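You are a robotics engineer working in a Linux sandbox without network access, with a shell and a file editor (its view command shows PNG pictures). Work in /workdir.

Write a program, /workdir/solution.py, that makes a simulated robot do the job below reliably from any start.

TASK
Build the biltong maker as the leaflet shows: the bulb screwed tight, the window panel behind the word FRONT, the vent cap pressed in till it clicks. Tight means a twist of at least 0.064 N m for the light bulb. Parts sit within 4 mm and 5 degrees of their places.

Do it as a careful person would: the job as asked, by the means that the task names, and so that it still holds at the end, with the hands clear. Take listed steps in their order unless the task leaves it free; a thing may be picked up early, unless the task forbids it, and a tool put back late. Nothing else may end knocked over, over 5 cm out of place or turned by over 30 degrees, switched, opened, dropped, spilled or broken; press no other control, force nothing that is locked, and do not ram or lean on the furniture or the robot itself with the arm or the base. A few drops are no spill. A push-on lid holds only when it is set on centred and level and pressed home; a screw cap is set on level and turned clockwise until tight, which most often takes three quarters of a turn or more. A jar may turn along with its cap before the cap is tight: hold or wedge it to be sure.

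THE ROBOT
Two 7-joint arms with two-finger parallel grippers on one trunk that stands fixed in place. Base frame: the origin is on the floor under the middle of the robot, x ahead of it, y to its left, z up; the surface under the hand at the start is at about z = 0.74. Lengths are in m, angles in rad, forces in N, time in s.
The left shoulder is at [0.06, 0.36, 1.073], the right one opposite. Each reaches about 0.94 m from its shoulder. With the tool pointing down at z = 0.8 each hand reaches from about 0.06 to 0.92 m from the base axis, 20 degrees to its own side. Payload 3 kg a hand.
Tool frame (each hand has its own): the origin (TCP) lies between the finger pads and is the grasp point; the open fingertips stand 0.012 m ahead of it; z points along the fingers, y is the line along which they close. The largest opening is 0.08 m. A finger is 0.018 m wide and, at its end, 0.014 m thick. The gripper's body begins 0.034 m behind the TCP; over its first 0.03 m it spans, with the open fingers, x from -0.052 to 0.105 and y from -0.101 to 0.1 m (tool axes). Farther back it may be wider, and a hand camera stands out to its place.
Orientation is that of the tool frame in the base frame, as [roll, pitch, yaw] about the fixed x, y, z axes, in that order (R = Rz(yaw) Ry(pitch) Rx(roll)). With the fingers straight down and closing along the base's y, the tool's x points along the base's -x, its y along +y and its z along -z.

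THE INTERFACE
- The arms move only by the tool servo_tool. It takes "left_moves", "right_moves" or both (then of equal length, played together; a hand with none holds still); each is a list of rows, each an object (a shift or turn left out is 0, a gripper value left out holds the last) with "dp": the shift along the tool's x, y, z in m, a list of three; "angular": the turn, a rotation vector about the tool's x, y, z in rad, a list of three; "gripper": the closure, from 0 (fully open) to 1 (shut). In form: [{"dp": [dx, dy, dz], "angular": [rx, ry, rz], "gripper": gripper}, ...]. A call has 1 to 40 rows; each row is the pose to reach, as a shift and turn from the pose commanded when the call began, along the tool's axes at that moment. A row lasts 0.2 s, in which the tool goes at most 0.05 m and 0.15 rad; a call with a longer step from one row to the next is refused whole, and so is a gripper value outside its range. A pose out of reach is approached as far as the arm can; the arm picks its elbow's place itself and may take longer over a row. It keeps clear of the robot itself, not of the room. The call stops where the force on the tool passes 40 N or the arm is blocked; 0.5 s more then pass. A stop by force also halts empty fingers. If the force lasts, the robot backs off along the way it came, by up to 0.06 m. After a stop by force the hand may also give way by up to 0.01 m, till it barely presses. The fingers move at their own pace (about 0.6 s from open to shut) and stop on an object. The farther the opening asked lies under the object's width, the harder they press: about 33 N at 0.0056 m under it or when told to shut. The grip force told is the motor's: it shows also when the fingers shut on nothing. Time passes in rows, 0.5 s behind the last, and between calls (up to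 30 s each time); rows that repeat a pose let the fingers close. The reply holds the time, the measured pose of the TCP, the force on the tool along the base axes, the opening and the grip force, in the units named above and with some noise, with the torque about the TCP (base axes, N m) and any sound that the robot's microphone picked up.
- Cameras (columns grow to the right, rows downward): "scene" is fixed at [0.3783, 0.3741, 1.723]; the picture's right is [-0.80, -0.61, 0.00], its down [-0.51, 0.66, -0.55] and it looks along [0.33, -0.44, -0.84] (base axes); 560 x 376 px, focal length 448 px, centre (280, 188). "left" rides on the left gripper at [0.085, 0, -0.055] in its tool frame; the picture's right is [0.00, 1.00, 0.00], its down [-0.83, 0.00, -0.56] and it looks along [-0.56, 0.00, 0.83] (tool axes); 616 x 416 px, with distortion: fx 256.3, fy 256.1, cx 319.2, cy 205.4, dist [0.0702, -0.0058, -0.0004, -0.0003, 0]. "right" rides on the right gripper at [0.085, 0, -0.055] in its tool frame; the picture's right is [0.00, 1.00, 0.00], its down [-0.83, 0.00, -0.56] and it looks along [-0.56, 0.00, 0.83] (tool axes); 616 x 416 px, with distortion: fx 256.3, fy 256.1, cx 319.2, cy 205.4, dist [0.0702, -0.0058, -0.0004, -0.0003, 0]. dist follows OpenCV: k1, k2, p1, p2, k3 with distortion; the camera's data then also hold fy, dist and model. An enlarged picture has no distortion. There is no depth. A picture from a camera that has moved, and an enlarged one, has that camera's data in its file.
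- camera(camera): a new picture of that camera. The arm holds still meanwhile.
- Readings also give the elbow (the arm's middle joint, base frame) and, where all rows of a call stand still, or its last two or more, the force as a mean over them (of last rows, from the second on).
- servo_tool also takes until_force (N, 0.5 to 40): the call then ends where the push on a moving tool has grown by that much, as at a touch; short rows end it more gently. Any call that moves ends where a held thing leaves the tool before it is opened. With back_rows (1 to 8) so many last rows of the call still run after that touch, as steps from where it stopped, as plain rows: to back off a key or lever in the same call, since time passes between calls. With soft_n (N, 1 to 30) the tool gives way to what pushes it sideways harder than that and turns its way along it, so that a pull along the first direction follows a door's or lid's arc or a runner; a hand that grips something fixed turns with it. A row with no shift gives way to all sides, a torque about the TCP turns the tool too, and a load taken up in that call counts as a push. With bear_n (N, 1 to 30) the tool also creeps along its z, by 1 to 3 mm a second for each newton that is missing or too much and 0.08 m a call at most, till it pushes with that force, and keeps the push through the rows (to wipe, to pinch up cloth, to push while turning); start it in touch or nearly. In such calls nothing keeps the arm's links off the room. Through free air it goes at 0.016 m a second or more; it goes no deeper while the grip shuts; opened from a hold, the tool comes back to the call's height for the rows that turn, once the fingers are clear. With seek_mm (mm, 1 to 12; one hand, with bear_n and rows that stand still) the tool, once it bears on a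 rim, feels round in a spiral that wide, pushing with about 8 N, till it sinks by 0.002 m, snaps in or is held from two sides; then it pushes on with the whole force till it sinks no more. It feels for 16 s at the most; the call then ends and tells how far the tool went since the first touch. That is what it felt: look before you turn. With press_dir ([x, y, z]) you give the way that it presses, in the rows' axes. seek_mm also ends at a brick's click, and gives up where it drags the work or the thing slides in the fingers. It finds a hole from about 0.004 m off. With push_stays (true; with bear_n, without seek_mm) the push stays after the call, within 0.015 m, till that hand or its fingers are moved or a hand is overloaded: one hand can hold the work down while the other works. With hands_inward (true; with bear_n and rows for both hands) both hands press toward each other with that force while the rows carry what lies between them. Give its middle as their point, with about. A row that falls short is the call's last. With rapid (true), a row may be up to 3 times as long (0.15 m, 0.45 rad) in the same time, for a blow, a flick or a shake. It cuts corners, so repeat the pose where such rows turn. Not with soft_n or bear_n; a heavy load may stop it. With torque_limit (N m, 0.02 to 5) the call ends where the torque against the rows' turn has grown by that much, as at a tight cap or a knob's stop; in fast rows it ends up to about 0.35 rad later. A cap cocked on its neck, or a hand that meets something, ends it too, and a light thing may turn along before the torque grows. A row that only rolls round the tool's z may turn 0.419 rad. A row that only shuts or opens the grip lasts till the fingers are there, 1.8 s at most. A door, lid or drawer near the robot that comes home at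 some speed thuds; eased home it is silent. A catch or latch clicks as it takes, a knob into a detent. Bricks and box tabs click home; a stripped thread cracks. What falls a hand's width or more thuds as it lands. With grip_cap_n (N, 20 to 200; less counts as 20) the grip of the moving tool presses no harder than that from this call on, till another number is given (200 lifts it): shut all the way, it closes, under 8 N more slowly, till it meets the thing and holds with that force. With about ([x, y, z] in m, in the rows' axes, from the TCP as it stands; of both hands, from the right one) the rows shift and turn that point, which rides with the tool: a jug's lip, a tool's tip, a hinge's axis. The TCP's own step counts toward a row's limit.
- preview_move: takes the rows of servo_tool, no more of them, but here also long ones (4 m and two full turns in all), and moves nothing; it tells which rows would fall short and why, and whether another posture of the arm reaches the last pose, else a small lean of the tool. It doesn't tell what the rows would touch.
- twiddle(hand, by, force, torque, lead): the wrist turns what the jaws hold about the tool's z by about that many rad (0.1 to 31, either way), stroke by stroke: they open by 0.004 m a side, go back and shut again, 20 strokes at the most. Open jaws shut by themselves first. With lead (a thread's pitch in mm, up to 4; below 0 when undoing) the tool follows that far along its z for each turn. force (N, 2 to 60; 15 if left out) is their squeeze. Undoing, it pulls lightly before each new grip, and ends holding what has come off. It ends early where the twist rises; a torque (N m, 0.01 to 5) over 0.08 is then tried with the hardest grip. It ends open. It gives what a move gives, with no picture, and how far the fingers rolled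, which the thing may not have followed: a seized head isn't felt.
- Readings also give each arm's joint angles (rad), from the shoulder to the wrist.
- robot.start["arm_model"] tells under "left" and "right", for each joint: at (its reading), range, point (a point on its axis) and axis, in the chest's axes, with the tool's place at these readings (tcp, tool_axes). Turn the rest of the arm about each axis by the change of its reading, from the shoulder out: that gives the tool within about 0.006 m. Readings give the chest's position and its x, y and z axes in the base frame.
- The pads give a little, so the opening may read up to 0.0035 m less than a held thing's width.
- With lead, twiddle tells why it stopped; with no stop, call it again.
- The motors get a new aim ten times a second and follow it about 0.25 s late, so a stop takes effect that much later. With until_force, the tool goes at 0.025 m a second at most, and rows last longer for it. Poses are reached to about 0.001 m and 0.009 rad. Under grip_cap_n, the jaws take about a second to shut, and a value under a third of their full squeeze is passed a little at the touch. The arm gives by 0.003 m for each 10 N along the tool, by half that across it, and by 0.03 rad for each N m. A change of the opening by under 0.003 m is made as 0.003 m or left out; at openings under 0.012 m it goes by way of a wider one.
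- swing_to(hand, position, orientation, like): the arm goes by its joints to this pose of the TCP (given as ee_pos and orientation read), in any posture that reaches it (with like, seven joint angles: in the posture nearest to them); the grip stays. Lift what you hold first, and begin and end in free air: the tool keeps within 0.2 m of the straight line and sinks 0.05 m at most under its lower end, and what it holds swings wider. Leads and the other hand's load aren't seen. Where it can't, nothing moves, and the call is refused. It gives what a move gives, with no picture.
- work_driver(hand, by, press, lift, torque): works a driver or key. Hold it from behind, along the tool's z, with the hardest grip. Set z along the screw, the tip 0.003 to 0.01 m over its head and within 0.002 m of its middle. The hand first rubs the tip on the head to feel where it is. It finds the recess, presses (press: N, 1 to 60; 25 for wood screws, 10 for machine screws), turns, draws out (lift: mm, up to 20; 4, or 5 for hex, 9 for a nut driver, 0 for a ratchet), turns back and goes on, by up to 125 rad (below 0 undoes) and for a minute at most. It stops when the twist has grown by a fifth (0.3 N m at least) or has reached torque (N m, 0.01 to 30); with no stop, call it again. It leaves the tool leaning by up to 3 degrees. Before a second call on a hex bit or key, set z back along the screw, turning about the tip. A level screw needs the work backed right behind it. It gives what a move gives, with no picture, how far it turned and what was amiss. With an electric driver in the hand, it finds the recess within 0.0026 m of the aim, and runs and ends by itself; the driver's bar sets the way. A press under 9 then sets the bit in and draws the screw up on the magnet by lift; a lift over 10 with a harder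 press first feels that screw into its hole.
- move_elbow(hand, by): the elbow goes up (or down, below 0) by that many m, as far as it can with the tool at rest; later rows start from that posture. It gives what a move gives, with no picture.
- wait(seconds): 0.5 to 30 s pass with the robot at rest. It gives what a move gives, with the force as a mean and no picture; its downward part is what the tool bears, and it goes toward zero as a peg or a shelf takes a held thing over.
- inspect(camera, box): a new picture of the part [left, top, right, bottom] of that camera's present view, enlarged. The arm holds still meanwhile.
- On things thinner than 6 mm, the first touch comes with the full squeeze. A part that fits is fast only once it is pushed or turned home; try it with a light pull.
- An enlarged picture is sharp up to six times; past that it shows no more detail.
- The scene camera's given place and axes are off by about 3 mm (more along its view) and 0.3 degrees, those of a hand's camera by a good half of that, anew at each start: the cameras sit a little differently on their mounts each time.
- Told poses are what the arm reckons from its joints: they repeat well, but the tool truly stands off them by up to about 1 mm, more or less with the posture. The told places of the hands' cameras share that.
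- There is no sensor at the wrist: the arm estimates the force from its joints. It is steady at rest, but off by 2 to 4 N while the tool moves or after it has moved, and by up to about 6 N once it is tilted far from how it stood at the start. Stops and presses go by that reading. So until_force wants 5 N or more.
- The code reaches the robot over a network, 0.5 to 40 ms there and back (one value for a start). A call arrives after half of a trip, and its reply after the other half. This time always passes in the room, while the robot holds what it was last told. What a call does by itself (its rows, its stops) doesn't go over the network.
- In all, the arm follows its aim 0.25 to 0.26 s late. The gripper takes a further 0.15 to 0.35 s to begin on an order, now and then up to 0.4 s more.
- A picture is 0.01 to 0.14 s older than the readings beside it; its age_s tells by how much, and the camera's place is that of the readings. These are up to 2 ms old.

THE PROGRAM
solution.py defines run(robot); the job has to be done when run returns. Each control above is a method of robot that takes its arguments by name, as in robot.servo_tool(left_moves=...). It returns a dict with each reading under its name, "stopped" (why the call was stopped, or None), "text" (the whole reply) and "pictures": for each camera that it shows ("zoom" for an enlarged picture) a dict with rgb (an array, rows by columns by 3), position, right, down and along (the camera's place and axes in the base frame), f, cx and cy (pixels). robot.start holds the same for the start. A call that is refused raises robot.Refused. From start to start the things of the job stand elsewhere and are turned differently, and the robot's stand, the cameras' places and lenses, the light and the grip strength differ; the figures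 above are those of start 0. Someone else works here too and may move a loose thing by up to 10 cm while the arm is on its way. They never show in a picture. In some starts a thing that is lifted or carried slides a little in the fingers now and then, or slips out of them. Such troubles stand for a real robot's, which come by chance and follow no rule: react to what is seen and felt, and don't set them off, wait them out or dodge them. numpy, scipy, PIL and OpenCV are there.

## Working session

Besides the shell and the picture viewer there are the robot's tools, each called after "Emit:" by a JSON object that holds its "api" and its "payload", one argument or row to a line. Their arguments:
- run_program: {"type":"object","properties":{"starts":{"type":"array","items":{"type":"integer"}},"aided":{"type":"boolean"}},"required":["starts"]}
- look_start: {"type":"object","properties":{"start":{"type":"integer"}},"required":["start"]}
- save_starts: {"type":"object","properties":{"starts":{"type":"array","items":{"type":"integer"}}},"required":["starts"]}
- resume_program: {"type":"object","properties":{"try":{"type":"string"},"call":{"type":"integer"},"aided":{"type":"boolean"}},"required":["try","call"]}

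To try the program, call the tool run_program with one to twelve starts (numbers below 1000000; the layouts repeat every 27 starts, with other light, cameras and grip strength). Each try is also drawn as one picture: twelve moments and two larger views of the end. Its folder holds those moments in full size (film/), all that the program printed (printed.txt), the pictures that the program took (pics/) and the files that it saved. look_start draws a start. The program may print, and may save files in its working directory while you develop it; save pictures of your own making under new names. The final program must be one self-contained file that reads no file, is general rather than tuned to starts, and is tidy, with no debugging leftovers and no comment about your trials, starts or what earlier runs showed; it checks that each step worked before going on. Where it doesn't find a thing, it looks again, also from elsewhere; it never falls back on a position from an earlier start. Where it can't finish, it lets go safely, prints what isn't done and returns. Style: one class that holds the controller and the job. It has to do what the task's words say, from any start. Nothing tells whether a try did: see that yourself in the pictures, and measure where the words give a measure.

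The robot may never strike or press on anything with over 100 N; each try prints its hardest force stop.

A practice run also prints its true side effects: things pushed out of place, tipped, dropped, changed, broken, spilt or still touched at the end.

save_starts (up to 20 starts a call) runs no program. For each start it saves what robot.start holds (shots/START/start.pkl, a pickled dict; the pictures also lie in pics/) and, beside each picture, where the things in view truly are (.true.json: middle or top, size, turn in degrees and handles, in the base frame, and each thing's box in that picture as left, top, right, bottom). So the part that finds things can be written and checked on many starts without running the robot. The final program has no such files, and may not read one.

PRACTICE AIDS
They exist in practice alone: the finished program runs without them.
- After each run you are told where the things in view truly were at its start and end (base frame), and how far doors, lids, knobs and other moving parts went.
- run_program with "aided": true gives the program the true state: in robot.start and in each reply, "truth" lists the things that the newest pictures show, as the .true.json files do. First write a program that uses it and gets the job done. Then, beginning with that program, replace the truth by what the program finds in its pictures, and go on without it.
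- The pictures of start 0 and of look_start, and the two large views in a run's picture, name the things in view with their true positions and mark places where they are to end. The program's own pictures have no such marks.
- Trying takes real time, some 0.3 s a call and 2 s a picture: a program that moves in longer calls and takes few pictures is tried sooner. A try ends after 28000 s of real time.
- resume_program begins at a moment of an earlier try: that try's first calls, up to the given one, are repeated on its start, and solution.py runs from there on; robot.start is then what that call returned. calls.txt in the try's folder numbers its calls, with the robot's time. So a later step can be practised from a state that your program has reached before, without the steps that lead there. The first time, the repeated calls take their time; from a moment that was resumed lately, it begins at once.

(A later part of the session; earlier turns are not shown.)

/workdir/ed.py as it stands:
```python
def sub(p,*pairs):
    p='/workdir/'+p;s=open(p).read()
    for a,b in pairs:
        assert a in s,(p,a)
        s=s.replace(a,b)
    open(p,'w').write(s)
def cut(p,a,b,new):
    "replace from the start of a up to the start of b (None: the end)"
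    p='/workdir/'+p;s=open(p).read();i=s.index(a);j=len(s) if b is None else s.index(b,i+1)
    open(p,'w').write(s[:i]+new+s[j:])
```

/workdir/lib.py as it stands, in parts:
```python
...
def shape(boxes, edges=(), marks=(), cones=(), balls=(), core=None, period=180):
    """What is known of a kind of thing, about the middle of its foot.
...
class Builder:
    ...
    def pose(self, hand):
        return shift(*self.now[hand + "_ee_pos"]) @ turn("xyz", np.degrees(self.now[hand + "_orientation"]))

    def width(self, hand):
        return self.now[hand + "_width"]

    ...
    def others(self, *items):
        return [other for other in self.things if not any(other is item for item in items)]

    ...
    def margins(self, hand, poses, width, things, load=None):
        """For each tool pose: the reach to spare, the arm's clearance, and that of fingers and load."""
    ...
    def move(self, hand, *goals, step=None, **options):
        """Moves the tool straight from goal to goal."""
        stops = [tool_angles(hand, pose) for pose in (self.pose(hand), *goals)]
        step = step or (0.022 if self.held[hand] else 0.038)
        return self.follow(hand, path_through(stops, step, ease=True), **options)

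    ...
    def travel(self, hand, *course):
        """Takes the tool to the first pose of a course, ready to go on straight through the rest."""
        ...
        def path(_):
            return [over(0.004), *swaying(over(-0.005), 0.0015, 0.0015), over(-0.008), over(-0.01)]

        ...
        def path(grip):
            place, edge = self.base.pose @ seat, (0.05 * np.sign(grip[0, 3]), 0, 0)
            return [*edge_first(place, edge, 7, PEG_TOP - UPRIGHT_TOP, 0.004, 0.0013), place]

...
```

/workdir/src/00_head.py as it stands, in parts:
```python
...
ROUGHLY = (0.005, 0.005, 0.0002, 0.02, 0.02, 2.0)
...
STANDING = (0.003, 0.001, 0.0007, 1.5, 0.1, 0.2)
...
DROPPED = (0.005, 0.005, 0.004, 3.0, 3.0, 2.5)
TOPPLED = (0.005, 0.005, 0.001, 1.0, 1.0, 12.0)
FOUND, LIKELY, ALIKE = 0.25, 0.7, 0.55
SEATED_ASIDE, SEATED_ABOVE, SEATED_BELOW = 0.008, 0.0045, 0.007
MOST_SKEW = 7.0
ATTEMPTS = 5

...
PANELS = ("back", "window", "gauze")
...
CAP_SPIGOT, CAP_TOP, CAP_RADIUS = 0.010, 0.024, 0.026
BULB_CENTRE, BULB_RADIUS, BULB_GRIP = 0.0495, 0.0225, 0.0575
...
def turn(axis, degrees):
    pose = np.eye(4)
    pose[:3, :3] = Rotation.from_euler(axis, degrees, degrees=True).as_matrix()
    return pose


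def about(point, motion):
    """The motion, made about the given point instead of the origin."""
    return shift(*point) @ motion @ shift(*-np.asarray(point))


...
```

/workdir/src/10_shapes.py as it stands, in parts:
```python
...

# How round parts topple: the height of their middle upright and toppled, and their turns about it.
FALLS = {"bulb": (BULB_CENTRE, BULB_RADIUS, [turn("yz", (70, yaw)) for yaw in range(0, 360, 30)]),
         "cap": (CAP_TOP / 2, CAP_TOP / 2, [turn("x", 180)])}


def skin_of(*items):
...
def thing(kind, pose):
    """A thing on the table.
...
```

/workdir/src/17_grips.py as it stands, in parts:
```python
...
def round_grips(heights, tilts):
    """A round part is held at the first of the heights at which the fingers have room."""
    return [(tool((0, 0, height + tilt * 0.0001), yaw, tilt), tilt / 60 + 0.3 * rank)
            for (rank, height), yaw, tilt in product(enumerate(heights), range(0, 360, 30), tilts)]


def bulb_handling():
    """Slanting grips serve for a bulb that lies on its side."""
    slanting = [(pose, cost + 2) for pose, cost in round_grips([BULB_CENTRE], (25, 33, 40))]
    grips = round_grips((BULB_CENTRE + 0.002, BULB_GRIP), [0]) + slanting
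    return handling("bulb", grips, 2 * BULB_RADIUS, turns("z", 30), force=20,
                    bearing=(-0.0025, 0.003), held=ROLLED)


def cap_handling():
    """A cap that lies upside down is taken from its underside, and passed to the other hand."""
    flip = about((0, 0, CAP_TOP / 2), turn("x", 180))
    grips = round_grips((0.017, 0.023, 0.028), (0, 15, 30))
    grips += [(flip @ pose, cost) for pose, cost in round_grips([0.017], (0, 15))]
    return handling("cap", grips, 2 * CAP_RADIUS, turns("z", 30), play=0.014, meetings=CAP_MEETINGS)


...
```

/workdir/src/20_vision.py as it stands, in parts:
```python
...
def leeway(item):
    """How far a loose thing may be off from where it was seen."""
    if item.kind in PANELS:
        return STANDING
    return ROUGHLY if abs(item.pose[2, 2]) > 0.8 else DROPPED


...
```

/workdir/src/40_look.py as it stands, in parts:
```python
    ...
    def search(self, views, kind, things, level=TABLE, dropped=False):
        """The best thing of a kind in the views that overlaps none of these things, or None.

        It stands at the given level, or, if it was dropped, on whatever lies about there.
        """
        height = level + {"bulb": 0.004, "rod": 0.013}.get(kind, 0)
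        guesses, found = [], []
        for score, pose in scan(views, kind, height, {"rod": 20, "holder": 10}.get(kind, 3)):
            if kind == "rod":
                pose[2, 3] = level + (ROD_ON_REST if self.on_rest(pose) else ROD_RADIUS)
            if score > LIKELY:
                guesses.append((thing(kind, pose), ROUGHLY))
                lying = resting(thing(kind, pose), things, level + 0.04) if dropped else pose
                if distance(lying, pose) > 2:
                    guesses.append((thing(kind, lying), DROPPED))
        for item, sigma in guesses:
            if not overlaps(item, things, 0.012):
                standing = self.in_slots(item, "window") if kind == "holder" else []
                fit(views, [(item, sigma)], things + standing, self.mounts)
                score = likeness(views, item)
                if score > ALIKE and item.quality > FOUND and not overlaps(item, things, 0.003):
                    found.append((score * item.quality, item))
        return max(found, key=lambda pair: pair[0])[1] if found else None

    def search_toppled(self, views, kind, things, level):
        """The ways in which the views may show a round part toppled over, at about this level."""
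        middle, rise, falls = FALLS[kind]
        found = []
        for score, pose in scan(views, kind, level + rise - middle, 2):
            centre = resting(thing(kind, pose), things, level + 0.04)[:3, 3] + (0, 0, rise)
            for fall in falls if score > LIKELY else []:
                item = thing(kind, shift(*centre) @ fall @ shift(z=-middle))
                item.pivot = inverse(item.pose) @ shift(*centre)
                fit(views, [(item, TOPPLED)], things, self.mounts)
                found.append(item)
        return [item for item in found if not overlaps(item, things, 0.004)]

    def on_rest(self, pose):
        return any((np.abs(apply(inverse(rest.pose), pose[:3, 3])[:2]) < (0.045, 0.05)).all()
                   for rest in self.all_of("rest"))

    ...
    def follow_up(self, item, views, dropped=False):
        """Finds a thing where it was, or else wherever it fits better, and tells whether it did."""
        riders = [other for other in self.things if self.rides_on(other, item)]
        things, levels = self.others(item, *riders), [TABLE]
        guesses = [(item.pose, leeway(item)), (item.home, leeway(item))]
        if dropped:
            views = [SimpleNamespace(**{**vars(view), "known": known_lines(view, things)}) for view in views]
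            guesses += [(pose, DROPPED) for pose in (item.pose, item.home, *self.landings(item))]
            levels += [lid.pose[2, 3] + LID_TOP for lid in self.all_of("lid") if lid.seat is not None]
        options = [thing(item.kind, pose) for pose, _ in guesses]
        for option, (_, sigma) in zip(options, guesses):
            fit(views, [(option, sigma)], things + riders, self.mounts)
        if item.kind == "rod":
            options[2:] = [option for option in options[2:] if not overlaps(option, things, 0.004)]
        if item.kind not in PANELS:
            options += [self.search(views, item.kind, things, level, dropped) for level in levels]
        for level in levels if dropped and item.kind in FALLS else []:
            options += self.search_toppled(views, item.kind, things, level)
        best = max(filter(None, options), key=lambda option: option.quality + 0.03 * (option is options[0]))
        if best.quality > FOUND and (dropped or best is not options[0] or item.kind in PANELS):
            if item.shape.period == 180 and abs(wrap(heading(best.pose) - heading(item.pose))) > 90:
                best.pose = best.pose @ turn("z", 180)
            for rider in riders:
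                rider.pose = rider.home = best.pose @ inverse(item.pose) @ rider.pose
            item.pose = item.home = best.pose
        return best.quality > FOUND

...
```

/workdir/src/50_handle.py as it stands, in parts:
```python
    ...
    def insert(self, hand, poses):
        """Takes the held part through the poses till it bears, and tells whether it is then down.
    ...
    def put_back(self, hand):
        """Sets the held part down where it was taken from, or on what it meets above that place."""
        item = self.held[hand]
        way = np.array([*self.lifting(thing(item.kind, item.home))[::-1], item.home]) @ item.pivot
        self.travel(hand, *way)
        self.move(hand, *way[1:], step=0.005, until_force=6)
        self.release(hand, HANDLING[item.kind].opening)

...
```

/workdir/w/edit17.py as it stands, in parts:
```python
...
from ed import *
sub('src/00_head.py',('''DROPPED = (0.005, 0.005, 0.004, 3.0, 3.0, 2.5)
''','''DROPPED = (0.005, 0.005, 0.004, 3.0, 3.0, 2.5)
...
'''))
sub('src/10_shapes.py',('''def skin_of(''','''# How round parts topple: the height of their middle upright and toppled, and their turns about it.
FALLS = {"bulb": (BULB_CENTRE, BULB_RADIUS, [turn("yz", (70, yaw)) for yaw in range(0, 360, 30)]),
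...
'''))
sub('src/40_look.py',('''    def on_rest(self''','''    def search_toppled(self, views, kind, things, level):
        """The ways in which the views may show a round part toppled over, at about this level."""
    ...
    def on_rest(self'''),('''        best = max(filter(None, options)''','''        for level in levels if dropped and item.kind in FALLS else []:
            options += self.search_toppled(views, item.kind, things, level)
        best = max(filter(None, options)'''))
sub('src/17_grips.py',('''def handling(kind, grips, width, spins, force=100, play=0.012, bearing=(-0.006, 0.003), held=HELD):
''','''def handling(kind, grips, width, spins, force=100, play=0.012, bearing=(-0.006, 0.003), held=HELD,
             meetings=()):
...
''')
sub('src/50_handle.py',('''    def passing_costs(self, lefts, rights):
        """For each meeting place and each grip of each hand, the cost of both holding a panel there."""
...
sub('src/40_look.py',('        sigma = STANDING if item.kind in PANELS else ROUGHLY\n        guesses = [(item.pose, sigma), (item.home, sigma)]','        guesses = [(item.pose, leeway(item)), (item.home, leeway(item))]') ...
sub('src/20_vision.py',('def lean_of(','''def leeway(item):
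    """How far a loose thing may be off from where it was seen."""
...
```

```bash
cd /workdir && for s in 55 68 77 80; do echo "--- $s"; grep "bulb" runs/045_start$s/truth.txt | grep -v stand | tail -1; grep "follow_up\|PLAN" runs/045_start$s/log.txt | cut -c1-150 | sed -n 2,4p; done; echo --- 73; grep "bulb" runs/045_start73/truth.txt | grep -v stand | tail -4;  grep -v "File\|~~\|^    [a-z]\|^$\|\^^" runs/045_start73/log.txt | sed -n '/LET GO/,$p' | cut -c1-170 | head -90
```

```text
--- 55
[42] light bulb [0.74, 0.024, 0.819] yaw -97.0 tilt 18
  [51] follow_up True gauze [0.7614 0.2033 0.7479] ypr [-1.94 -0.   -1.65] q 0.57 moved [-0.1  0.2 -0. ]mm [0.12 0.   0.02]deg
  [51] follow_up True window [0.763  0.2556 0.7477] ypr [-1.84 -0.01 -1.29] q 0.58 moved [ 0.1  0.9 -0. ]mm [ 0.45 -0.01  0.16]deg
  [51] follow_up True gauze [0.7649 0.3069 0.748 ] ypr [-1.96 -0.03 -1.84] q 0.60 moved [-0.2 -0.1 -0. ]mm [-0.03 -0.   -0.01]deg
--- 68
[40] light bulb [0.574, 0.014, 0.769] yaw -113.0 tilt 109
  [49] follow_up True gauze [0.7386 0.2328 0.7479] ypr [-22.62   0.04  -1.81] q 0.57 moved [-0.2 -0.2  0. ]mm [-0.01  0.02 -0.01]deg
  [49] follow_up True window [0.7587 0.2809 0.7473] ypr [-22.56   0.04  -1.62] q 0.60 moved [-0.2  0.3 -0.1]mm [0.13 0.02 0.05]deg
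  [49] follow_up True gauze [0.7792 0.3289 0.7477] ypr [-22.58   0.    -1.78] q 0.57 moved [-0.1  0.  -0. ]mm [-0.01  0.   -0.01]deg
--- 77
[39] light bulb [0.661, -0.012, 0.791] yaw -78.0 tilt 63
  [51] follow_up True gauze [0.7434 0.1618 0.748 ] ypr [-8.    0.02 -1.74] q 0.58 moved [-0.5  0.1  0.1]mm [ 0.07  0.01 -0.01]deg
  [51] follow_up True window [0.7493 0.2119 0.7475] ypr [-8.14  0.02 -2.03] q 0.61 moved [-1.2 -0.9 -0.1]mm [-0.24  0.   -0.1 ]deg
  [51] follow_up True gauze [0.759  0.2641 0.7477] ypr [-7.95  0.01 -1.88] q 0.61 moved [ 0.3 -0.2 -0. ]mm [-0.06  0.   -0.01]deg
--- 80
[39] light bulb [0.632, -0.137, 0.757] yaw -42.0 tilt 70
  [51] follow_up True gauze [0.8185 0.0576 0.7479] ypr [-6.78  0.04 -1.8 ] q 0.55 moved [0.4 0.1 0.3]mm [-0.01  0.01  0.  ]deg
  [51] follow_up True window [0.8246 0.109  0.7479] ypr [-6.82  0.01 -1.66] q 0.61 moved [0.4 0.5 0.4]mm [ 0.14  0.01 -0.03]deg
  [51] follow_up True gauze [0.8309 0.1609 0.7483] ypr [-6.73 -0.   -1.76] q 0.55 moved [ 0.5 -0.   0.4]mm [-0.05  0.   -0.  ]deg
--- 73
[65] light bulb [0.706, -0.021, 0.856] yaw 108.0 tilt 70
[74] light bulb [0.694, -0.009, 0.854] yaw -155.0 tilt 58
[87] light bulb [0.688, -0.016, 0.836] yaw -146.0 tilt 36
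[116] light bulb [0.483, 0.062, 0.928] yaw -109.0 tilt 62
LET GO [35] bulb [-0.158  0.092  0.096]
   [36] servo_tool left: STOP=None F=[0.7, 0.7, -0.2] w=0.0593 ['heard: thud']
TROUBLE [36] let go
                 self.anchors(), [(25, 25), (-25, 35)], (0.002, 0, 0))
   route lack left 0.0004 [ 0.54  0.07  0.89  0.32  0.03 -0.06] -> [ 0.6   0.27  1.23  0.    0.   -8.  ]
  [40] t=82 go left [ 0.6   0.27  1.23  0.    0.   -8.  ] elbow y 0.34 sw 0 cpu 5.1
  [42] t=84 go right [ 0.6  -0.4   1.23  0.    0.   -8.  ] elbow y -0.36 sw -0 cpu 0.0
  [44] t=86 go right [ 0.62 -0.1   1.23  0.    0.   -8.  ] elbow y -0.29 sw 1 cpu 0.1
  [46] t=90 go right [ 0.52 -0.45  1.2   0.    0.   -0.  ] elbow y -0.39 sw 5 cpu 0.1
  [47] t=93 go left [  0.51   0.08   1.04   0.     0.   -19.  ] elbow y 0.31 sw -1 cpu 0.0
  [49] t=96 go left [ 0.45  0.04  0.97 30.    0.    5.  ] elbow y 0.30 sw -0 cpu 0.0
  [50] follow_up True gauze [0.6343 0.2327 0.748 ] ypr [-10.14   0.04  -1.82] q 0.59 moved [-0.3 -0.1  0.1]mm [-0.07  0.03 -0.01]deg
  [50] follow_up True window [0.6419 0.2841 0.7479] ypr [-10.12  -0.02  -1.58] q 0.60 moved [-1.8  0.3  0.2]mm [ 0.13 -0.02 -0.04]deg
  [50] follow_up True gauze [0.6529 0.3353 0.748 ] ypr [-10.09  -0.01  -1.77] q 0.55 moved [0.  0.1 0. ]mm [-0.06 -0.    0.  ]deg
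  [50] follow_up True back [0.6614 0.3857 0.7476] ypr [-10.03   0.03  -1.8 ] q 0.50 moved [0.1 0.1 0. ]mm [ 0.06 -0.    0.04]deg
  [50] follow_up True pan [ 0.5224 -0.3271  0.74  ] ypr [-5.36  0.   -0.  ] q 0.50 moved [-0.2  2.8  0. ]mm [-0.    0.    0.03]deg
  [50] SEARCH 1 bulb
  [50] follow_up True bulb [0.5781 0.0452 0.7695] ypr [147.66  70.     0.02] q 0.60 moved [ 40.9 -26.2 -66.3]mm [-86.82  25.46 123.84]deg
PLAN bulb cost 0.48 right [0, 0, 58, 0, 0, 0] spin 0 cpu 4.9
  [51] t=118 go left [ 0.52  0.33  1.22  0.    0.   -0.  ] elbow y 0.38 sw -4 cpu 0.1
  [52] t=124 go right [  0.48   0.11   0.81 147.64   0.01 -70.  ] elbow y -0.10 sw 4 cpu 0.1
  [53] fit5 bulb [0.5767 0.0445 0.7714] ypr [147.66  69.52  -0.38] q 0.64 moved [-1.6  1.3  1.4]mm [-0.41 -0.49 -0.  ]deg
  [57] fit6 bulb [0.5768 0.0452 0.7724] ypr [147.64  70.32  -0.55] q 0.55 moved [-0.9 -0.6  0.6]mm [-0.15  0.8  -0.  ]deg
  [58] GRIP bulb w 0.0433 f 19.5
  [62] t=148 go right [ 0.7  -0.02  0.95 -0.05  0.    0.01] elbow y -0.24 sw 0 cpu 0.3
  [64] t=155 go left [  0.51   0.14   1.01 -40.     0.    29.  ] elbow y 0.37 sw -3 cpu 0.1
  [66] t=157 go left [  0.57   0.13   1.09 -50.     0.    32.  ] elbow y 0.38 sw -5 cpu 0.0
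  [68] fit7 bulb [ 0.6949 -0.0215  0.8103] ypr [-0.08 -1.38 -0.55] q 0.43 moved [ 0.6 -1.   0.3]mm [-0.45 -1.55  0.  ]deg
  [68] fit7 base [ 0.695  -0.0205  0.7401] ypr [-0.07 -0.01  0.  ] q 0.70 moved [-0.2  0.1  0. ]mm [ 0.    0.   -0.02]deg
  [68] fit8 bulb [ 0.7041 -0.0245  0.8115] ypr [  0.85 -12.08  -4.05] q 0.46 moved [-4.2 -3.   0.7]mm [-3.45  4.62  1.06]deg
  [68] fit8 base [ 0.6949 -0.0206  0.7401] ypr [-0.08 -0.01  0.  ] q 0.70 moved [-0.1 -0.1  0. ]mm [ 0.  0. -0.]deg
  [68] SIGHT bulb ok q 0.46 slid [ 2.5 -0.3 -0.1]mm [  3.85 -12.28  -0.5 ]deg
PLAN bulb cost 0.00 right [2, 0, 57, -1, 4, -12] spin 90 cpu 4.6
  [69] t=166 go left [ 0.52  0.33  1.22  0.    0.   -0.  ] elbow y 0.39 sw -5 cpu 0.1
  [71] t=174 go right [  0.69  -0.02   0.95  89.04   3.76 -12.31] elbow y -0.24 sw 9 cpu 0.1
  [73] t=180 go left [  0.51   0.14   1.01 -40.     0.    29.  ] elbow y 0.38 sw -5 cpu 0.1
  [75] t=182 go left [  0.54   0.17   1.01 -50.    -0.    29.  ] elbow y 0.38 sw -7 cpu 0.0
  [77] fit9 bulb [ 0.6927 -0.019   0.8107] ypr [89.62 -1.4   1.09] q 0.40 moved [1.3 1.9 0.2]mm [ 1.12 -1.21 -0.33]deg
  [77] fit9 base [ 0.6952 -0.0203  0.7401] ypr [-0.07 -0.01  0.  ] q 0.73 moved [ 0.3  0.4 -0. ]mm [ 0. -0.  0.]deg
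  [77] fit10 bulb [0.6992 0.0169 0.8282] ypr [ 96.88 -48.37 -11.61] q 0.51 moved [13.2 -5.3  2.4]mm [ -6.65 -15.2    5.89]deg
  [77] fit10 base [ 0.6952 -0.0202  0.7401] ypr [-0.07 -0.01  0.  ] q 0.73 moved [ 0.   0.1 -0. ]mm [ 0. -0.  0.]deg
  [77] SIGHT bulb ok q 0.51 slid [5.9 1.8 1.8]mm [  8.02 -48.47  -3.13]deg
   [78] servo_tool right: STOP=None F=[-0.7, -1.2, 1.8] w=0.0433 ['right hand out of reach, approached as far as the arm can: row 20 (row 20: the arm is stretched; short 
   [79] servo_tool right: STOP=None F=[-2.1, 0.2, 0.4] w=0.0433 ['right hand out of reach, approached as far as the arm can: row 6 (row 6: the arm is stretched; short by 
  [79] insert -> False [20.2  1.5 23. ]mm [ -5.27 -26.79   0.93]deg
   [80] servo_tool right: STOP=None F=[-1.0, 0.3, 2.5] w=0.0433 ['right hand out of reach, approached as far as the arm can: row 9 (row 9: the arm is stretched; short by 
  [86] t=210 go left [   0.73    0.22    1.03 -100.      0.     44.  ] elbow y 0.29 sw 21 cpu 2.5
TROUBLE [87] the left hand finds no place to look from
                 self.anchors(), [(25, 25), (-25, 35)], (0.002, 0, 0))
                              away, frame, views))
  [90] t=222 go left [ 0.6   0.27  1.23  0.    0.   -8.  ] elbow y 0.33 sw 3 cpu 2.1
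  [99] t=234 go left [  0.49   0.17   1.04 -45.     0.    44.  ] elbow y 0.38 sw -1 cpu 0.2
  [102] t=242 go left [  0.61  -0.03   1.24  55.     0.   -19.  ] elbow y 0.30 sw -26 cpu 0.2
  [103] fit11 bulb [ 0.693  -0.0005  0.8039] ypr [ 93.12 -28.15  -7.08] q 0.45 moved [ 1.6 -0.6  0.4]mm [-0.8  -2.31  0.5 ]deg
  [103] follow_up False lid [ 0.7405 -0.3531  0.74  ] ypr [-1.49 -0.   -0.  ] q 0.55 moved [-0. -0.  0.]mm [-0.  0. -0.]deg
  [103] follow_up True gauze [0.6347 0.2329 0.748 ] ypr [-10.16   0.04  -1.77] q 0.59 moved [ 0.4  0.2 -0. ]mm [ 0.06  0.   -0.02]deg
  [103] follow_up True window [0.6404 0.2846 0.7479] ypr [-10.14  -0.03  -1.59] q 0.60 moved [-1.5  0.2  0. ]mm [-0.01 -0.01 -0.02]deg
  [103] follow_up True gauze [0.6528 0.3354 0.748 ] ypr [-10.09  -0.01  -1.76] q 0.55 moved [-0.1  0.1  0. ]mm [ 0.01 -0.   -0.  ]deg
  [103] follow_up True back [0.6614 0.3859 0.7476] ypr [-10.03   0.03  -1.78] q 0.50 moved [0.  0.1 0. ]mm [ 0.02 -0.    0.01]deg
  [103] follow_up False pan [ 0.5224 -0.3271  0.74  ] ypr [-5.36  0.   -0.  ] q 0.50 moved [0. 0. 0.]mm [-0. -0. -0.]deg
  [103] follow_up False cap [ 0.4995 -0.1736  0.74  ] ypr [-0.  0. -0.] q 0.49 moved [-0.  0. -0.]mm [-0. -0.  0.]deg
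PLAN bulb cost 207.99 right [7, -2, 52, -9, 9, -64] spin -90 cpu 4.5
  [104] t=254 go left [ 0.52  0.33  1.22  0.    0.   -0.  ] elbow y 0.28 sw 13 cpu 0.1
   [113] servo_tool right: STOP=stopped in row 5 (right hand): the arm was blocked; the commanded pose is n F=[-2.1, 0.9, 0.7] w=0.0433 ['the right wrist leant on somethi
TROUBLE [114] the right hand was stopped on its way
                 self.anchors(), [(25, 25), (-25, 35)], (0.002, 0, 0))
  [115] t=280 go left [ 0.6   0.27  1.23  0.    0.   -8.  ] elbow y 0.36 sw -4 cpu 0.0
  [118] t=283 go left [  0.46   0.07   1.19   0.     0.   -19.  ] elbow y 0.31 sw 3 cpu 0.0
  [123] t=290 go left [ 0.46 -0.05  1.12 35.    0.    5.  ] elbow y 0.30 sw -2 cpu 0.1
  [124] fit12 bulb [0.5087 0.0438 0.9099] ypr [125.25  58.97 -17.36] q 0.56 moved [ 8.5  2.9 -0. ]mm [  3.42  -8.92 -10.73]deg
  [124] follow_up True gauze [0.6347 0.2329 0.7479] ypr [-10.15   0.04  -1.68] q 0.59 moved [ 0.  0. -0.]mm [ 0.08 -0.    0.01]deg
  [124] follow_up True window [0.6405 0.2844 0.7479] ypr [-10.13  -0.04  -1.58] q 0.60 moved [ 0.  -0.2  0. ]mm [ 0.01 -0.01  0.01]deg
  [124] follow_up True gauze [0.6528 0.3353 0.748 ] ypr [-10.09  -0.02  -1.69] q 0.55 moved [ 0.  -0.1  0. ]mm [ 0.07 -0.01 -0.  ]deg
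  [124] follow_up True back [0.6614 0.3859 0.7476] ypr [-10.02   0.03  -1.68] q 0.50 moved [-0.  0.  0.]mm [ 0.1  -0.    0.01]deg
  [124] follow_up True pan [ 0.9528 -0.162   0.74  ] ypr [-8.15 -0.    0.  ] q 0.50 moved [413.  204.5  -0. ]mm [ 0.   -0.   -2.79]deg
PLAN bulb cost 226.99 right [7, -1, 51, 1, 5, -73] spin -90 cpu 4.2
   [125] servo_tool right: STOP=stopped in row 5 (right hand): the arm was blocked (hand on something outsi F=[-1.4, -0.1, -0.6] w=0.0433 ['the right wrist leant on somet
   [126] servo_tool right: STOP=None F=[-0.8, 1.5, 0.0] w=0.0433 ['the right wrist leant on something, up to 9 N']
TROUBLE [126] the right hand was stopped on its way
                 self.anchors(), [(25, 25), (-25, 35)], (0.002, 0, 0))
  [127] t=304 go left [ 0.6   0.27  1.23  0.    0.   -8.  ] elbow y 0.35 sw -1 cpu 0.1
  [130] t=307 go left [  0.45   0.06   1.19   0.     0.   -19.  ] elbow y 0.32 sw 1 cpu 0.0
  [132] t=310 go left [ 0.46 -0.05  1.12 35.    0.    5.  ] elbow y 0.29 sw -2 cpu 0.1
  [133] fit13 bulb [0.5088 0.0423 0.91  ] ypr [120.63  57.77 -20.27] q 0.59 moved [0.6 0.6 0. ]mm [ 0.85 -0.75 -2.47]deg
  [133] follow_up True gauze [0.6348 0.2329 0.7479] ypr [-10.15   0.03  -1.75] q 0.59 moved [ 0.1 -0.  -0.1]mm [-0.06 -0.    0.  ]deg
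  [133] follow_up True window [0.6407 0.2844 0.7479] ypr [-10.12  -0.04  -1.57] q 0.60 moved [0.2 0.1 0. ]mm [ 0.01 -0.    0.01]deg
  [133] follow_up True gauze [0.653  0.3353 0.748 ] ypr [-10.09  -0.02  -1.69] q 0.55 moved [0.1 0.1 0. ]mm [-0. -0.  0.]deg
  [133] follow_up True back [0.6615 0.386  0.7476] ypr [-10.     0.02  -1.68] q 0.50 moved [ 0.1  0.1 -0. ]mm [ 0.   -0.    0.01]deg
PLAN bulb cost 226.33 right [7, 0, 51, 3, 4, -74] spin 150 cpu 4.3
   [134] servo_tool right: STOP=stopped in row 6 (right hand): the arm was blocked (hand on something outsi F=[-1.2, 2.0, 0.2] w=0.0433 ['the right wrist leant on somethi
```

```bash
cd /workdir && for b in 036 037 038 039 040 041 042 043; do ls -d runs/${b}_* | wc -l | tr '\n' ' '; done; echo; grep -H "TROUBLE\|FAILED" runs/03[6-9]*/printed.txt runs/04[0-3]*/printed.txt | sed 's/runs\///;s/\/printed.txt//;s/TROUBLE //' | awk -F: '{a[$1]=a[$1] " |" $2} END {for (k in a) print k, a[k]}' | sort | cut -c1-230
```

```text
1 8 10 1 1 12 12 12 
037_start86  |[245] let go |[266] the fingers didn't get round the rod
037_start87  |[154] the left hand was stopped on its way |[159] the left hand was stopped on its way |[173] the left hand finds no clear way |[186] the left hand finds no clear way |[199] the left hand finds no clear way |FAILED b
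037_start88  |[118] the pan slipped out of the fingers |[314] let go |[363] let go |[386] the fingers didn't get round the rod |[405] the fingers didn't get round the rod |[424] the fingers didn't get round the rod |[443] the fing
037_start89  |[227] let go |[262] let go |[296] let go |[320] the right hand was stopped on its way |[321] the lid slipped out of the fingers |[384] let go
037_start90  |[173] the right hand finds no clear way |[193] the fingers didn't get round the back |[214] the fingers didn't get round the back |[236] the fingers didn't get round the back |[258] the back has slid in the fingers |
037_start91  |[36] the rod slipped out of the fingers |[190] the back has slid in the fingers |[236] the fingers didn't get round the back |[258] the fingers didn't get round the back |[283] the back has slid in the fingers |[330]
037_start92  |[249] the rod is not where it was seen |[269] let go |[318] let go |[338] the fingers didn't get round the rod |[397] let go |[462] let go |[477] the cap is not where it was seen |[490] the cap is not where it was se
037_start93  |[74] the bulb has slid in the fingers |[89] the bulb is not where it was seen |[104] the bulb is nowhere to be seen |[119] the bulb is nowhere to be seen |[134] the bulb is nowhere to be seen |FAILED bulb
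038_start87  |[146] the back slipped out of the fingers |[165] the fingers didn't get round the back |[268] the gauze slipped out of the fingers |[269] the left hand was stopped on its way |[307] there is no way to get the rod to 
038_start90  |[40] there is no place to lay a rod aside |[51] there is no place to lay a rod aside |[62] there is no place to lay a rod aside |[73] there is no place to lay a rod aside |[84] there is no place to lay a rod aside |F
038_start91  |[143] the back slipped out of the fingers |[172] the back is nowhere to be seen |[195] the back is nowhere to be seen |[218] the back is nowhere to be seen |[242] the back is nowhere to be seen |FAILED back
038_start93  |[114] the back slipped out of the fingers
038_start94  |[121] the fingers didn't get round the back |[141] the fingers didn't get round the back |[164] the fingers didn't get round the back |[184] the fingers didn't get round the back |[207] the fingers didn't get round t
038_start95  |[122] the fingers didn't get round the back |[140] the fingers didn't get round the back |[158] the fingers didn't get round the back |[176] the fingers didn't get round the back |[196] the fingers didn't get round t
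038_start96  |[184] the fingers didn't get round the back |[207] the fingers didn't get round the back |[226] the fingers didn't get round the back |[248] the fingers didn't get round the back |[267] the fingers didn't get round t
038_start99  |[123] the fingers didn't get round the back |[146] the fingers didn't get round the back |[187] the window is not where it was seen |[305] the rod slipped out of the fingers
041_start102  |[216] the gauze slipped out of the fingers |[238] the fingers didn't get round the gauze |[259] the gauze slipped out of the fingers
041_start103  |[283] the left hand finds no clear way |[327] the lid slipped out of the fingers |[348] the lid slipped out of the fingers
041_start87  |[25] the holder doesn't hold two wide and two gauze panels
041_start91  |[114] the pan slipped out of the fingers |[381] the rod slipped out of the fingers
041_start95  |[280] the rod slipped out of the fingers
042_start107  |[273] the fingers didn't get round the rod
042_start108  |[206] the left hand was stopped on its way |[207] the left hand was stopped on its way |[208] the left hand was stopped on its way
042_start110  |[168] the fingers didn't get round the window |[179] the right hand was stopped on its way |[190] the right hand was stopped on its way |[203] the right hand was stopped on its way |[214] the right hand was stopped 
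042_start114  |[378] the cap is not where it was seen
042_start116  |[308] the lid slipped out of the fingers
043_start124  |[356] the cap slipped out of the fingers |[374] the cap is nowhere to be seen |[391] the cap is nowhere to be seen |[408] the cap is nowhere to be seen |[425] the cap is nowhere to be seen |FAILED cap
043_start127  |[238] the fingers didn't get round the rod
```

```bash
cd /workdir && grep "bulb" runs/045_start73/truth.txt | grep -v stand | head -6; for s in 55 62 68 77 80; do echo "--- $s"; grep "bulb" runs/045_start$s/truth.txt | grep -v stand | sed -n 2,4p; grep "follow_up.*bulb\|PLAN" runs/045_start$s/log.txt | cut -c1-130 | sed -n 2,3p; done; cat w/b2.py
```

```text
[4] light bulb [0.534, 0.145, 0.78] yaw -76.0 tilt 0
[41] light bulb [0.537, 0.071, 0.776] yaw -76.0 tilt 1
[65] light bulb [0.706, -0.021, 0.856] yaw 108.0 tilt 70
[74] light bulb [0.694, -0.009, 0.854] yaw -155.0 tilt 58
[87] light bulb [0.688, -0.016, 0.836] yaw -146.0 tilt 36
[116] light bulb [0.483, 0.062, 0.928] yaw -109.0 tilt 62
--- 55
[42] light bulb [0.74, 0.024, 0.819] yaw -97.0 tilt 18
  [51] follow_up False bulb [0.7469 0.03   0.8877] ypr [-0.09 -0.11  0.09] q 0.63 moved [0. 0. 0.]mm [-0. -0.  0.]deg
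  [55] follow_up False bulb [0.7469 0.03   0.8877] ypr [-0.09 -0.11  0.09] q 0.63 moved [0. 0. 0.]mm [-0. -0.  0.]deg
--- 62
[40] light bulb [0.524, 0.123, 0.776] yaw -88.0 tilt 0
[62] light bulb [0.695, -0.021, 0.847] yaw -88.0 tilt 1
[72] light bulb [0.694, -0.02, 0.824] yaw -88.0 tilt 0
  [48] follow_up True bulb [0.5247 0.1229 0.7395] ypr [-0.03 -0.14  0.58] q 0.60 moved [ -1.1   0.2 -72.6]mm [ 0.67 -0.14 -0.  ]de
PLAN bulb cost 0.00 left [0, 0, 52, 0, 0, 0] spin 0 cpu 4.8
--- 68
[40] light bulb [0.574, 0.014, 0.769] yaw -113.0 tilt 109
  [49] follow_up True bulb [0.6055 0.0229 0.7484] ypr [-168.8    70.08   -0.06] q 0.58 moved [  66.2   24.4 -131.5]mm [  97.88   1
PLAN bulb cost 110.98 left [0, 0, 54, 0, 0, 40] spin -90 cpu 4.4
--- 77
[39] light bulb [0.661, -0.012, 0.791] yaw -78.0 tilt 63
  [51] follow_up True bulb [ 0.6315 -0.032   0.7808] ypr [32.55 70.06 -0.01] q 0.60 moved [ -91.2  -12.9 -107. ]mm [-20.16  68.06 
PLAN bulb cost 221.17 left [0, 0, 54, 0, 0, 40] spin 0 cpu 5.0
--- 80
[39] light bulb [0.632, -0.137, 0.757] yaw -42.0 tilt 70
  [51] follow_up True bulb [ 0.6449 -0.1061  0.7446] ypr [-114.49   69.99   -0.04] q 0.57 moved [   4.6   14.4 -143. ]mm [ 68.46  
PLAN bulb cost 223.32 right [0, 0, 54, 0, 0, 40] spin 90 cpu 4.6
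"replay of the searches for lost parts"
from data import *
import off,resource,time
NAME={'rod':'hanging rod','cap':'vent cap','pan':'drip pan','lid':'vented lid','bulb':'light bulb','back':'back panel','window':'window panel','gauze':'gauze panel'}
def case(name,n):
    R=Run(name);b=offline(f'{R.dir}/search{n}.pkl');d=pickle.load(open(f'{R.dir}/search{n}v.pkl','rb'))
    views=[R.view(v) for v in d['views']];item=b.things[d['item']]
    seen=[t for v in d['views'] for t in (v['truth'] or []) if t['name']==NAME[item.kind]]
    mid=lambda t:apply(t.pose,(t.shape.skin.min(0)+t.shape.skin.max(0))/2)
    others=[mid(t) for t in b.all_of(item.kind) if t is not item]
    seen=[t for t in seen if all(np.linalg.norm(t['centre']-o)>0.008 for o in others)]
    return b,views,item,(seen[-1] if seen else None),mid
if __name__=='__main__':
    off.print=lambda *a,**k:None
    for a in sys.argv[1:]:
        name,ns=a.split(':') if ':' in a else (a,None)
        for n in (map(int,ns.split(',')) if ns else range(1,1+len(glob.glob(f'/workdir/runs/{name}/search*v.pkl')))):
            b,views,item,true,mid=case(name,n);b.keep_search=lambda *a:None;t=time.process_time()
            if os.environ.get('V'):
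                f=off.fit
                def g(v,loose,*a,**k):
                    p=loose[0][0].pose;f(v,loose,*a,**k);i=loose[0][0]
                    if i.quality>.3 or (true and np.linalg.norm(mid(i)-true['centre'])<.02): P('    ',np.round(p[:3,3],3),'->',show(i),f'like {likeness(v,i):.2f}')
                off.fit=g
            ok=b.follow_up(item,views,True)
            if os.environ.get('V'): off.fit=f
            P(name,n,ok,show(item),'| true',true and (true['centre'],true['yaw'],true['tilt']),'err',true and round(1e3*np.linalg.norm(mid(item)-true['centre']),1),f'cpu {time.process_time()-t:.0f}',flush=True)
```

```bash
cd /workdir && python3 -c "
import cv2,numpy as np
ims=[cv2.imread(f'runs/045_start73/fits/{n:03d}.jpg') for n in (5,6,7)]
ims=[cv2.resize(i,(int(i.shape[1]*330/i.shape[0]),330)) for i in ims]
top=np.hstack(ims[:2]);w=max(top.shape[1],ims[2].shape[1])
pad=lambda i:np.pad(i,((0,0),(0,w-i.shape[1]),(0,0)))
cv2.imwrite('w/a.png',np.vstack([pad(top),pad(ims[2])]))"
```

```text
(no output)
```

```bash
cd /workdir && cp -r src w/src_045 && cat > w/edit18.py <<'EOF'
import sys; sys.path.insert(0,'/workdir')
from ed import *
sub('src/00_head.py',
 ("TOPPLED = (0.005, 0.005, 0.001, 1.0, 1.0, 12.0)\n",""),
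 ("MOST_SKEW = 7.0\n","MOST_SKEW, MOST_MOVED = 7.0, 0.2\n"))
sub('src/10_shapes.py',
 ('''
# How round parts topple: the height of their middle upright and toppled, and their turns about it.
FALLS = {"bulb": (BULB_CENTRE, BULB_RADIUS, [turn("yz", (70, yaw)) for yaw in range(0, 360, 30)]),
         "cap": (CAP_TOP / 2, CAP_TOP / 2, [turn("x", 180)])}
''','''CAP_FLIP = about((0, 0, CAP_TOP / 2), turn("x", 180))
'''))
sub('src/17_grips.py',
 ('''    """Slanting grips serve for a bulb that lies on its side."""
    slanting = [(pose, cost + 2) for pose, cost in round_grips([BULB_CENTRE], (25, 33, 40))]
    grips = round_grips((BULB_CENTRE + 0.002, BULB_GRIP), [0]) + slanting
''','''    grips = round_grips((BULB_CENTRE + 0.002, BULB_GRIP), [0])
'''),
 ('''    flip = about((0, 0, CAP_TOP / 2), turn("x", 180))
''',''),
 ("[(flip @ pose, cost)","[(CAP_FLIP @ pose, cost)"))
sub('src/20_vision.py',
 ('''    if item.kind in PANELS:
        return STANDING
    return ROUGHLY if abs(item.pose[2, 2]) > 0.8 else DROPPED
''','''    return STANDING if item.kind in PANELS else ROUGHLY
'''))
cut('src/40_look.py','    def search_toppled','    def on_rest','')
sub('src/40_look.py',
 ('''                    guesses.append((thing(kind, lying), DROPPED))
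''','''                    guesses.append((thing(kind, lying), DROPPED))
                if dropped and kind == "cap":
                    guesses.append((thing(kind, lying @ CAP_FLIP), DROPPED))
'''),
 ('''        for level in levels if dropped and item.kind in FALLS else []:
            options += self.search_toppled(views, item.kind, things, level)
        best = max(filter(None, options), key=lambda option: option.quality + 0.03 * (option is options[0]))
''','''        options = [option for option in options if option and (
            dropped or np.linalg.norm((option.pose - item.pose)[:3, 3]) < MOST_MOVED)]
        best = max(options, key=lambda option: option.quality + 0.03 * (option is options[0]))
'''))
sub('src/50_handle.py',
 ('''        self.travel(hand, *way)
        self.move(hand, *way[1:], step=0.005''','''        _, arm_room, _ = self.margins(hand, way, self.width(hand), self.others(item))
        if arm_room.min() < -0.005:
            raise RuntimeError(f"there is no room for the arm to put the {item.kind} back")
        self.travel(hand, *way)
        self.move(hand, *way[1:], step=0.005'''))
EOF
python3 w/edit18.py && ./build.sh e10.py && grep -H "SEARCH.*cap" runs/*/log.txt | sed 's/runs\///;s/\/log.txt:.*SEARCH /:/;s/ cap//' | tr '\n' ' '
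```

```text
037_start88:8 037_start88:9 037_start88:10 037_start88:11 037_start89:5 037_start92:6 037_start92:7 037_start92:8 037_start92:9 042_start114:1 043_start124:1 043_start124:2 043_start124:3 043_start124:4 043_start124:5 043_start124:6 043_start124:7 043_start124:8 044_start124:1 
```

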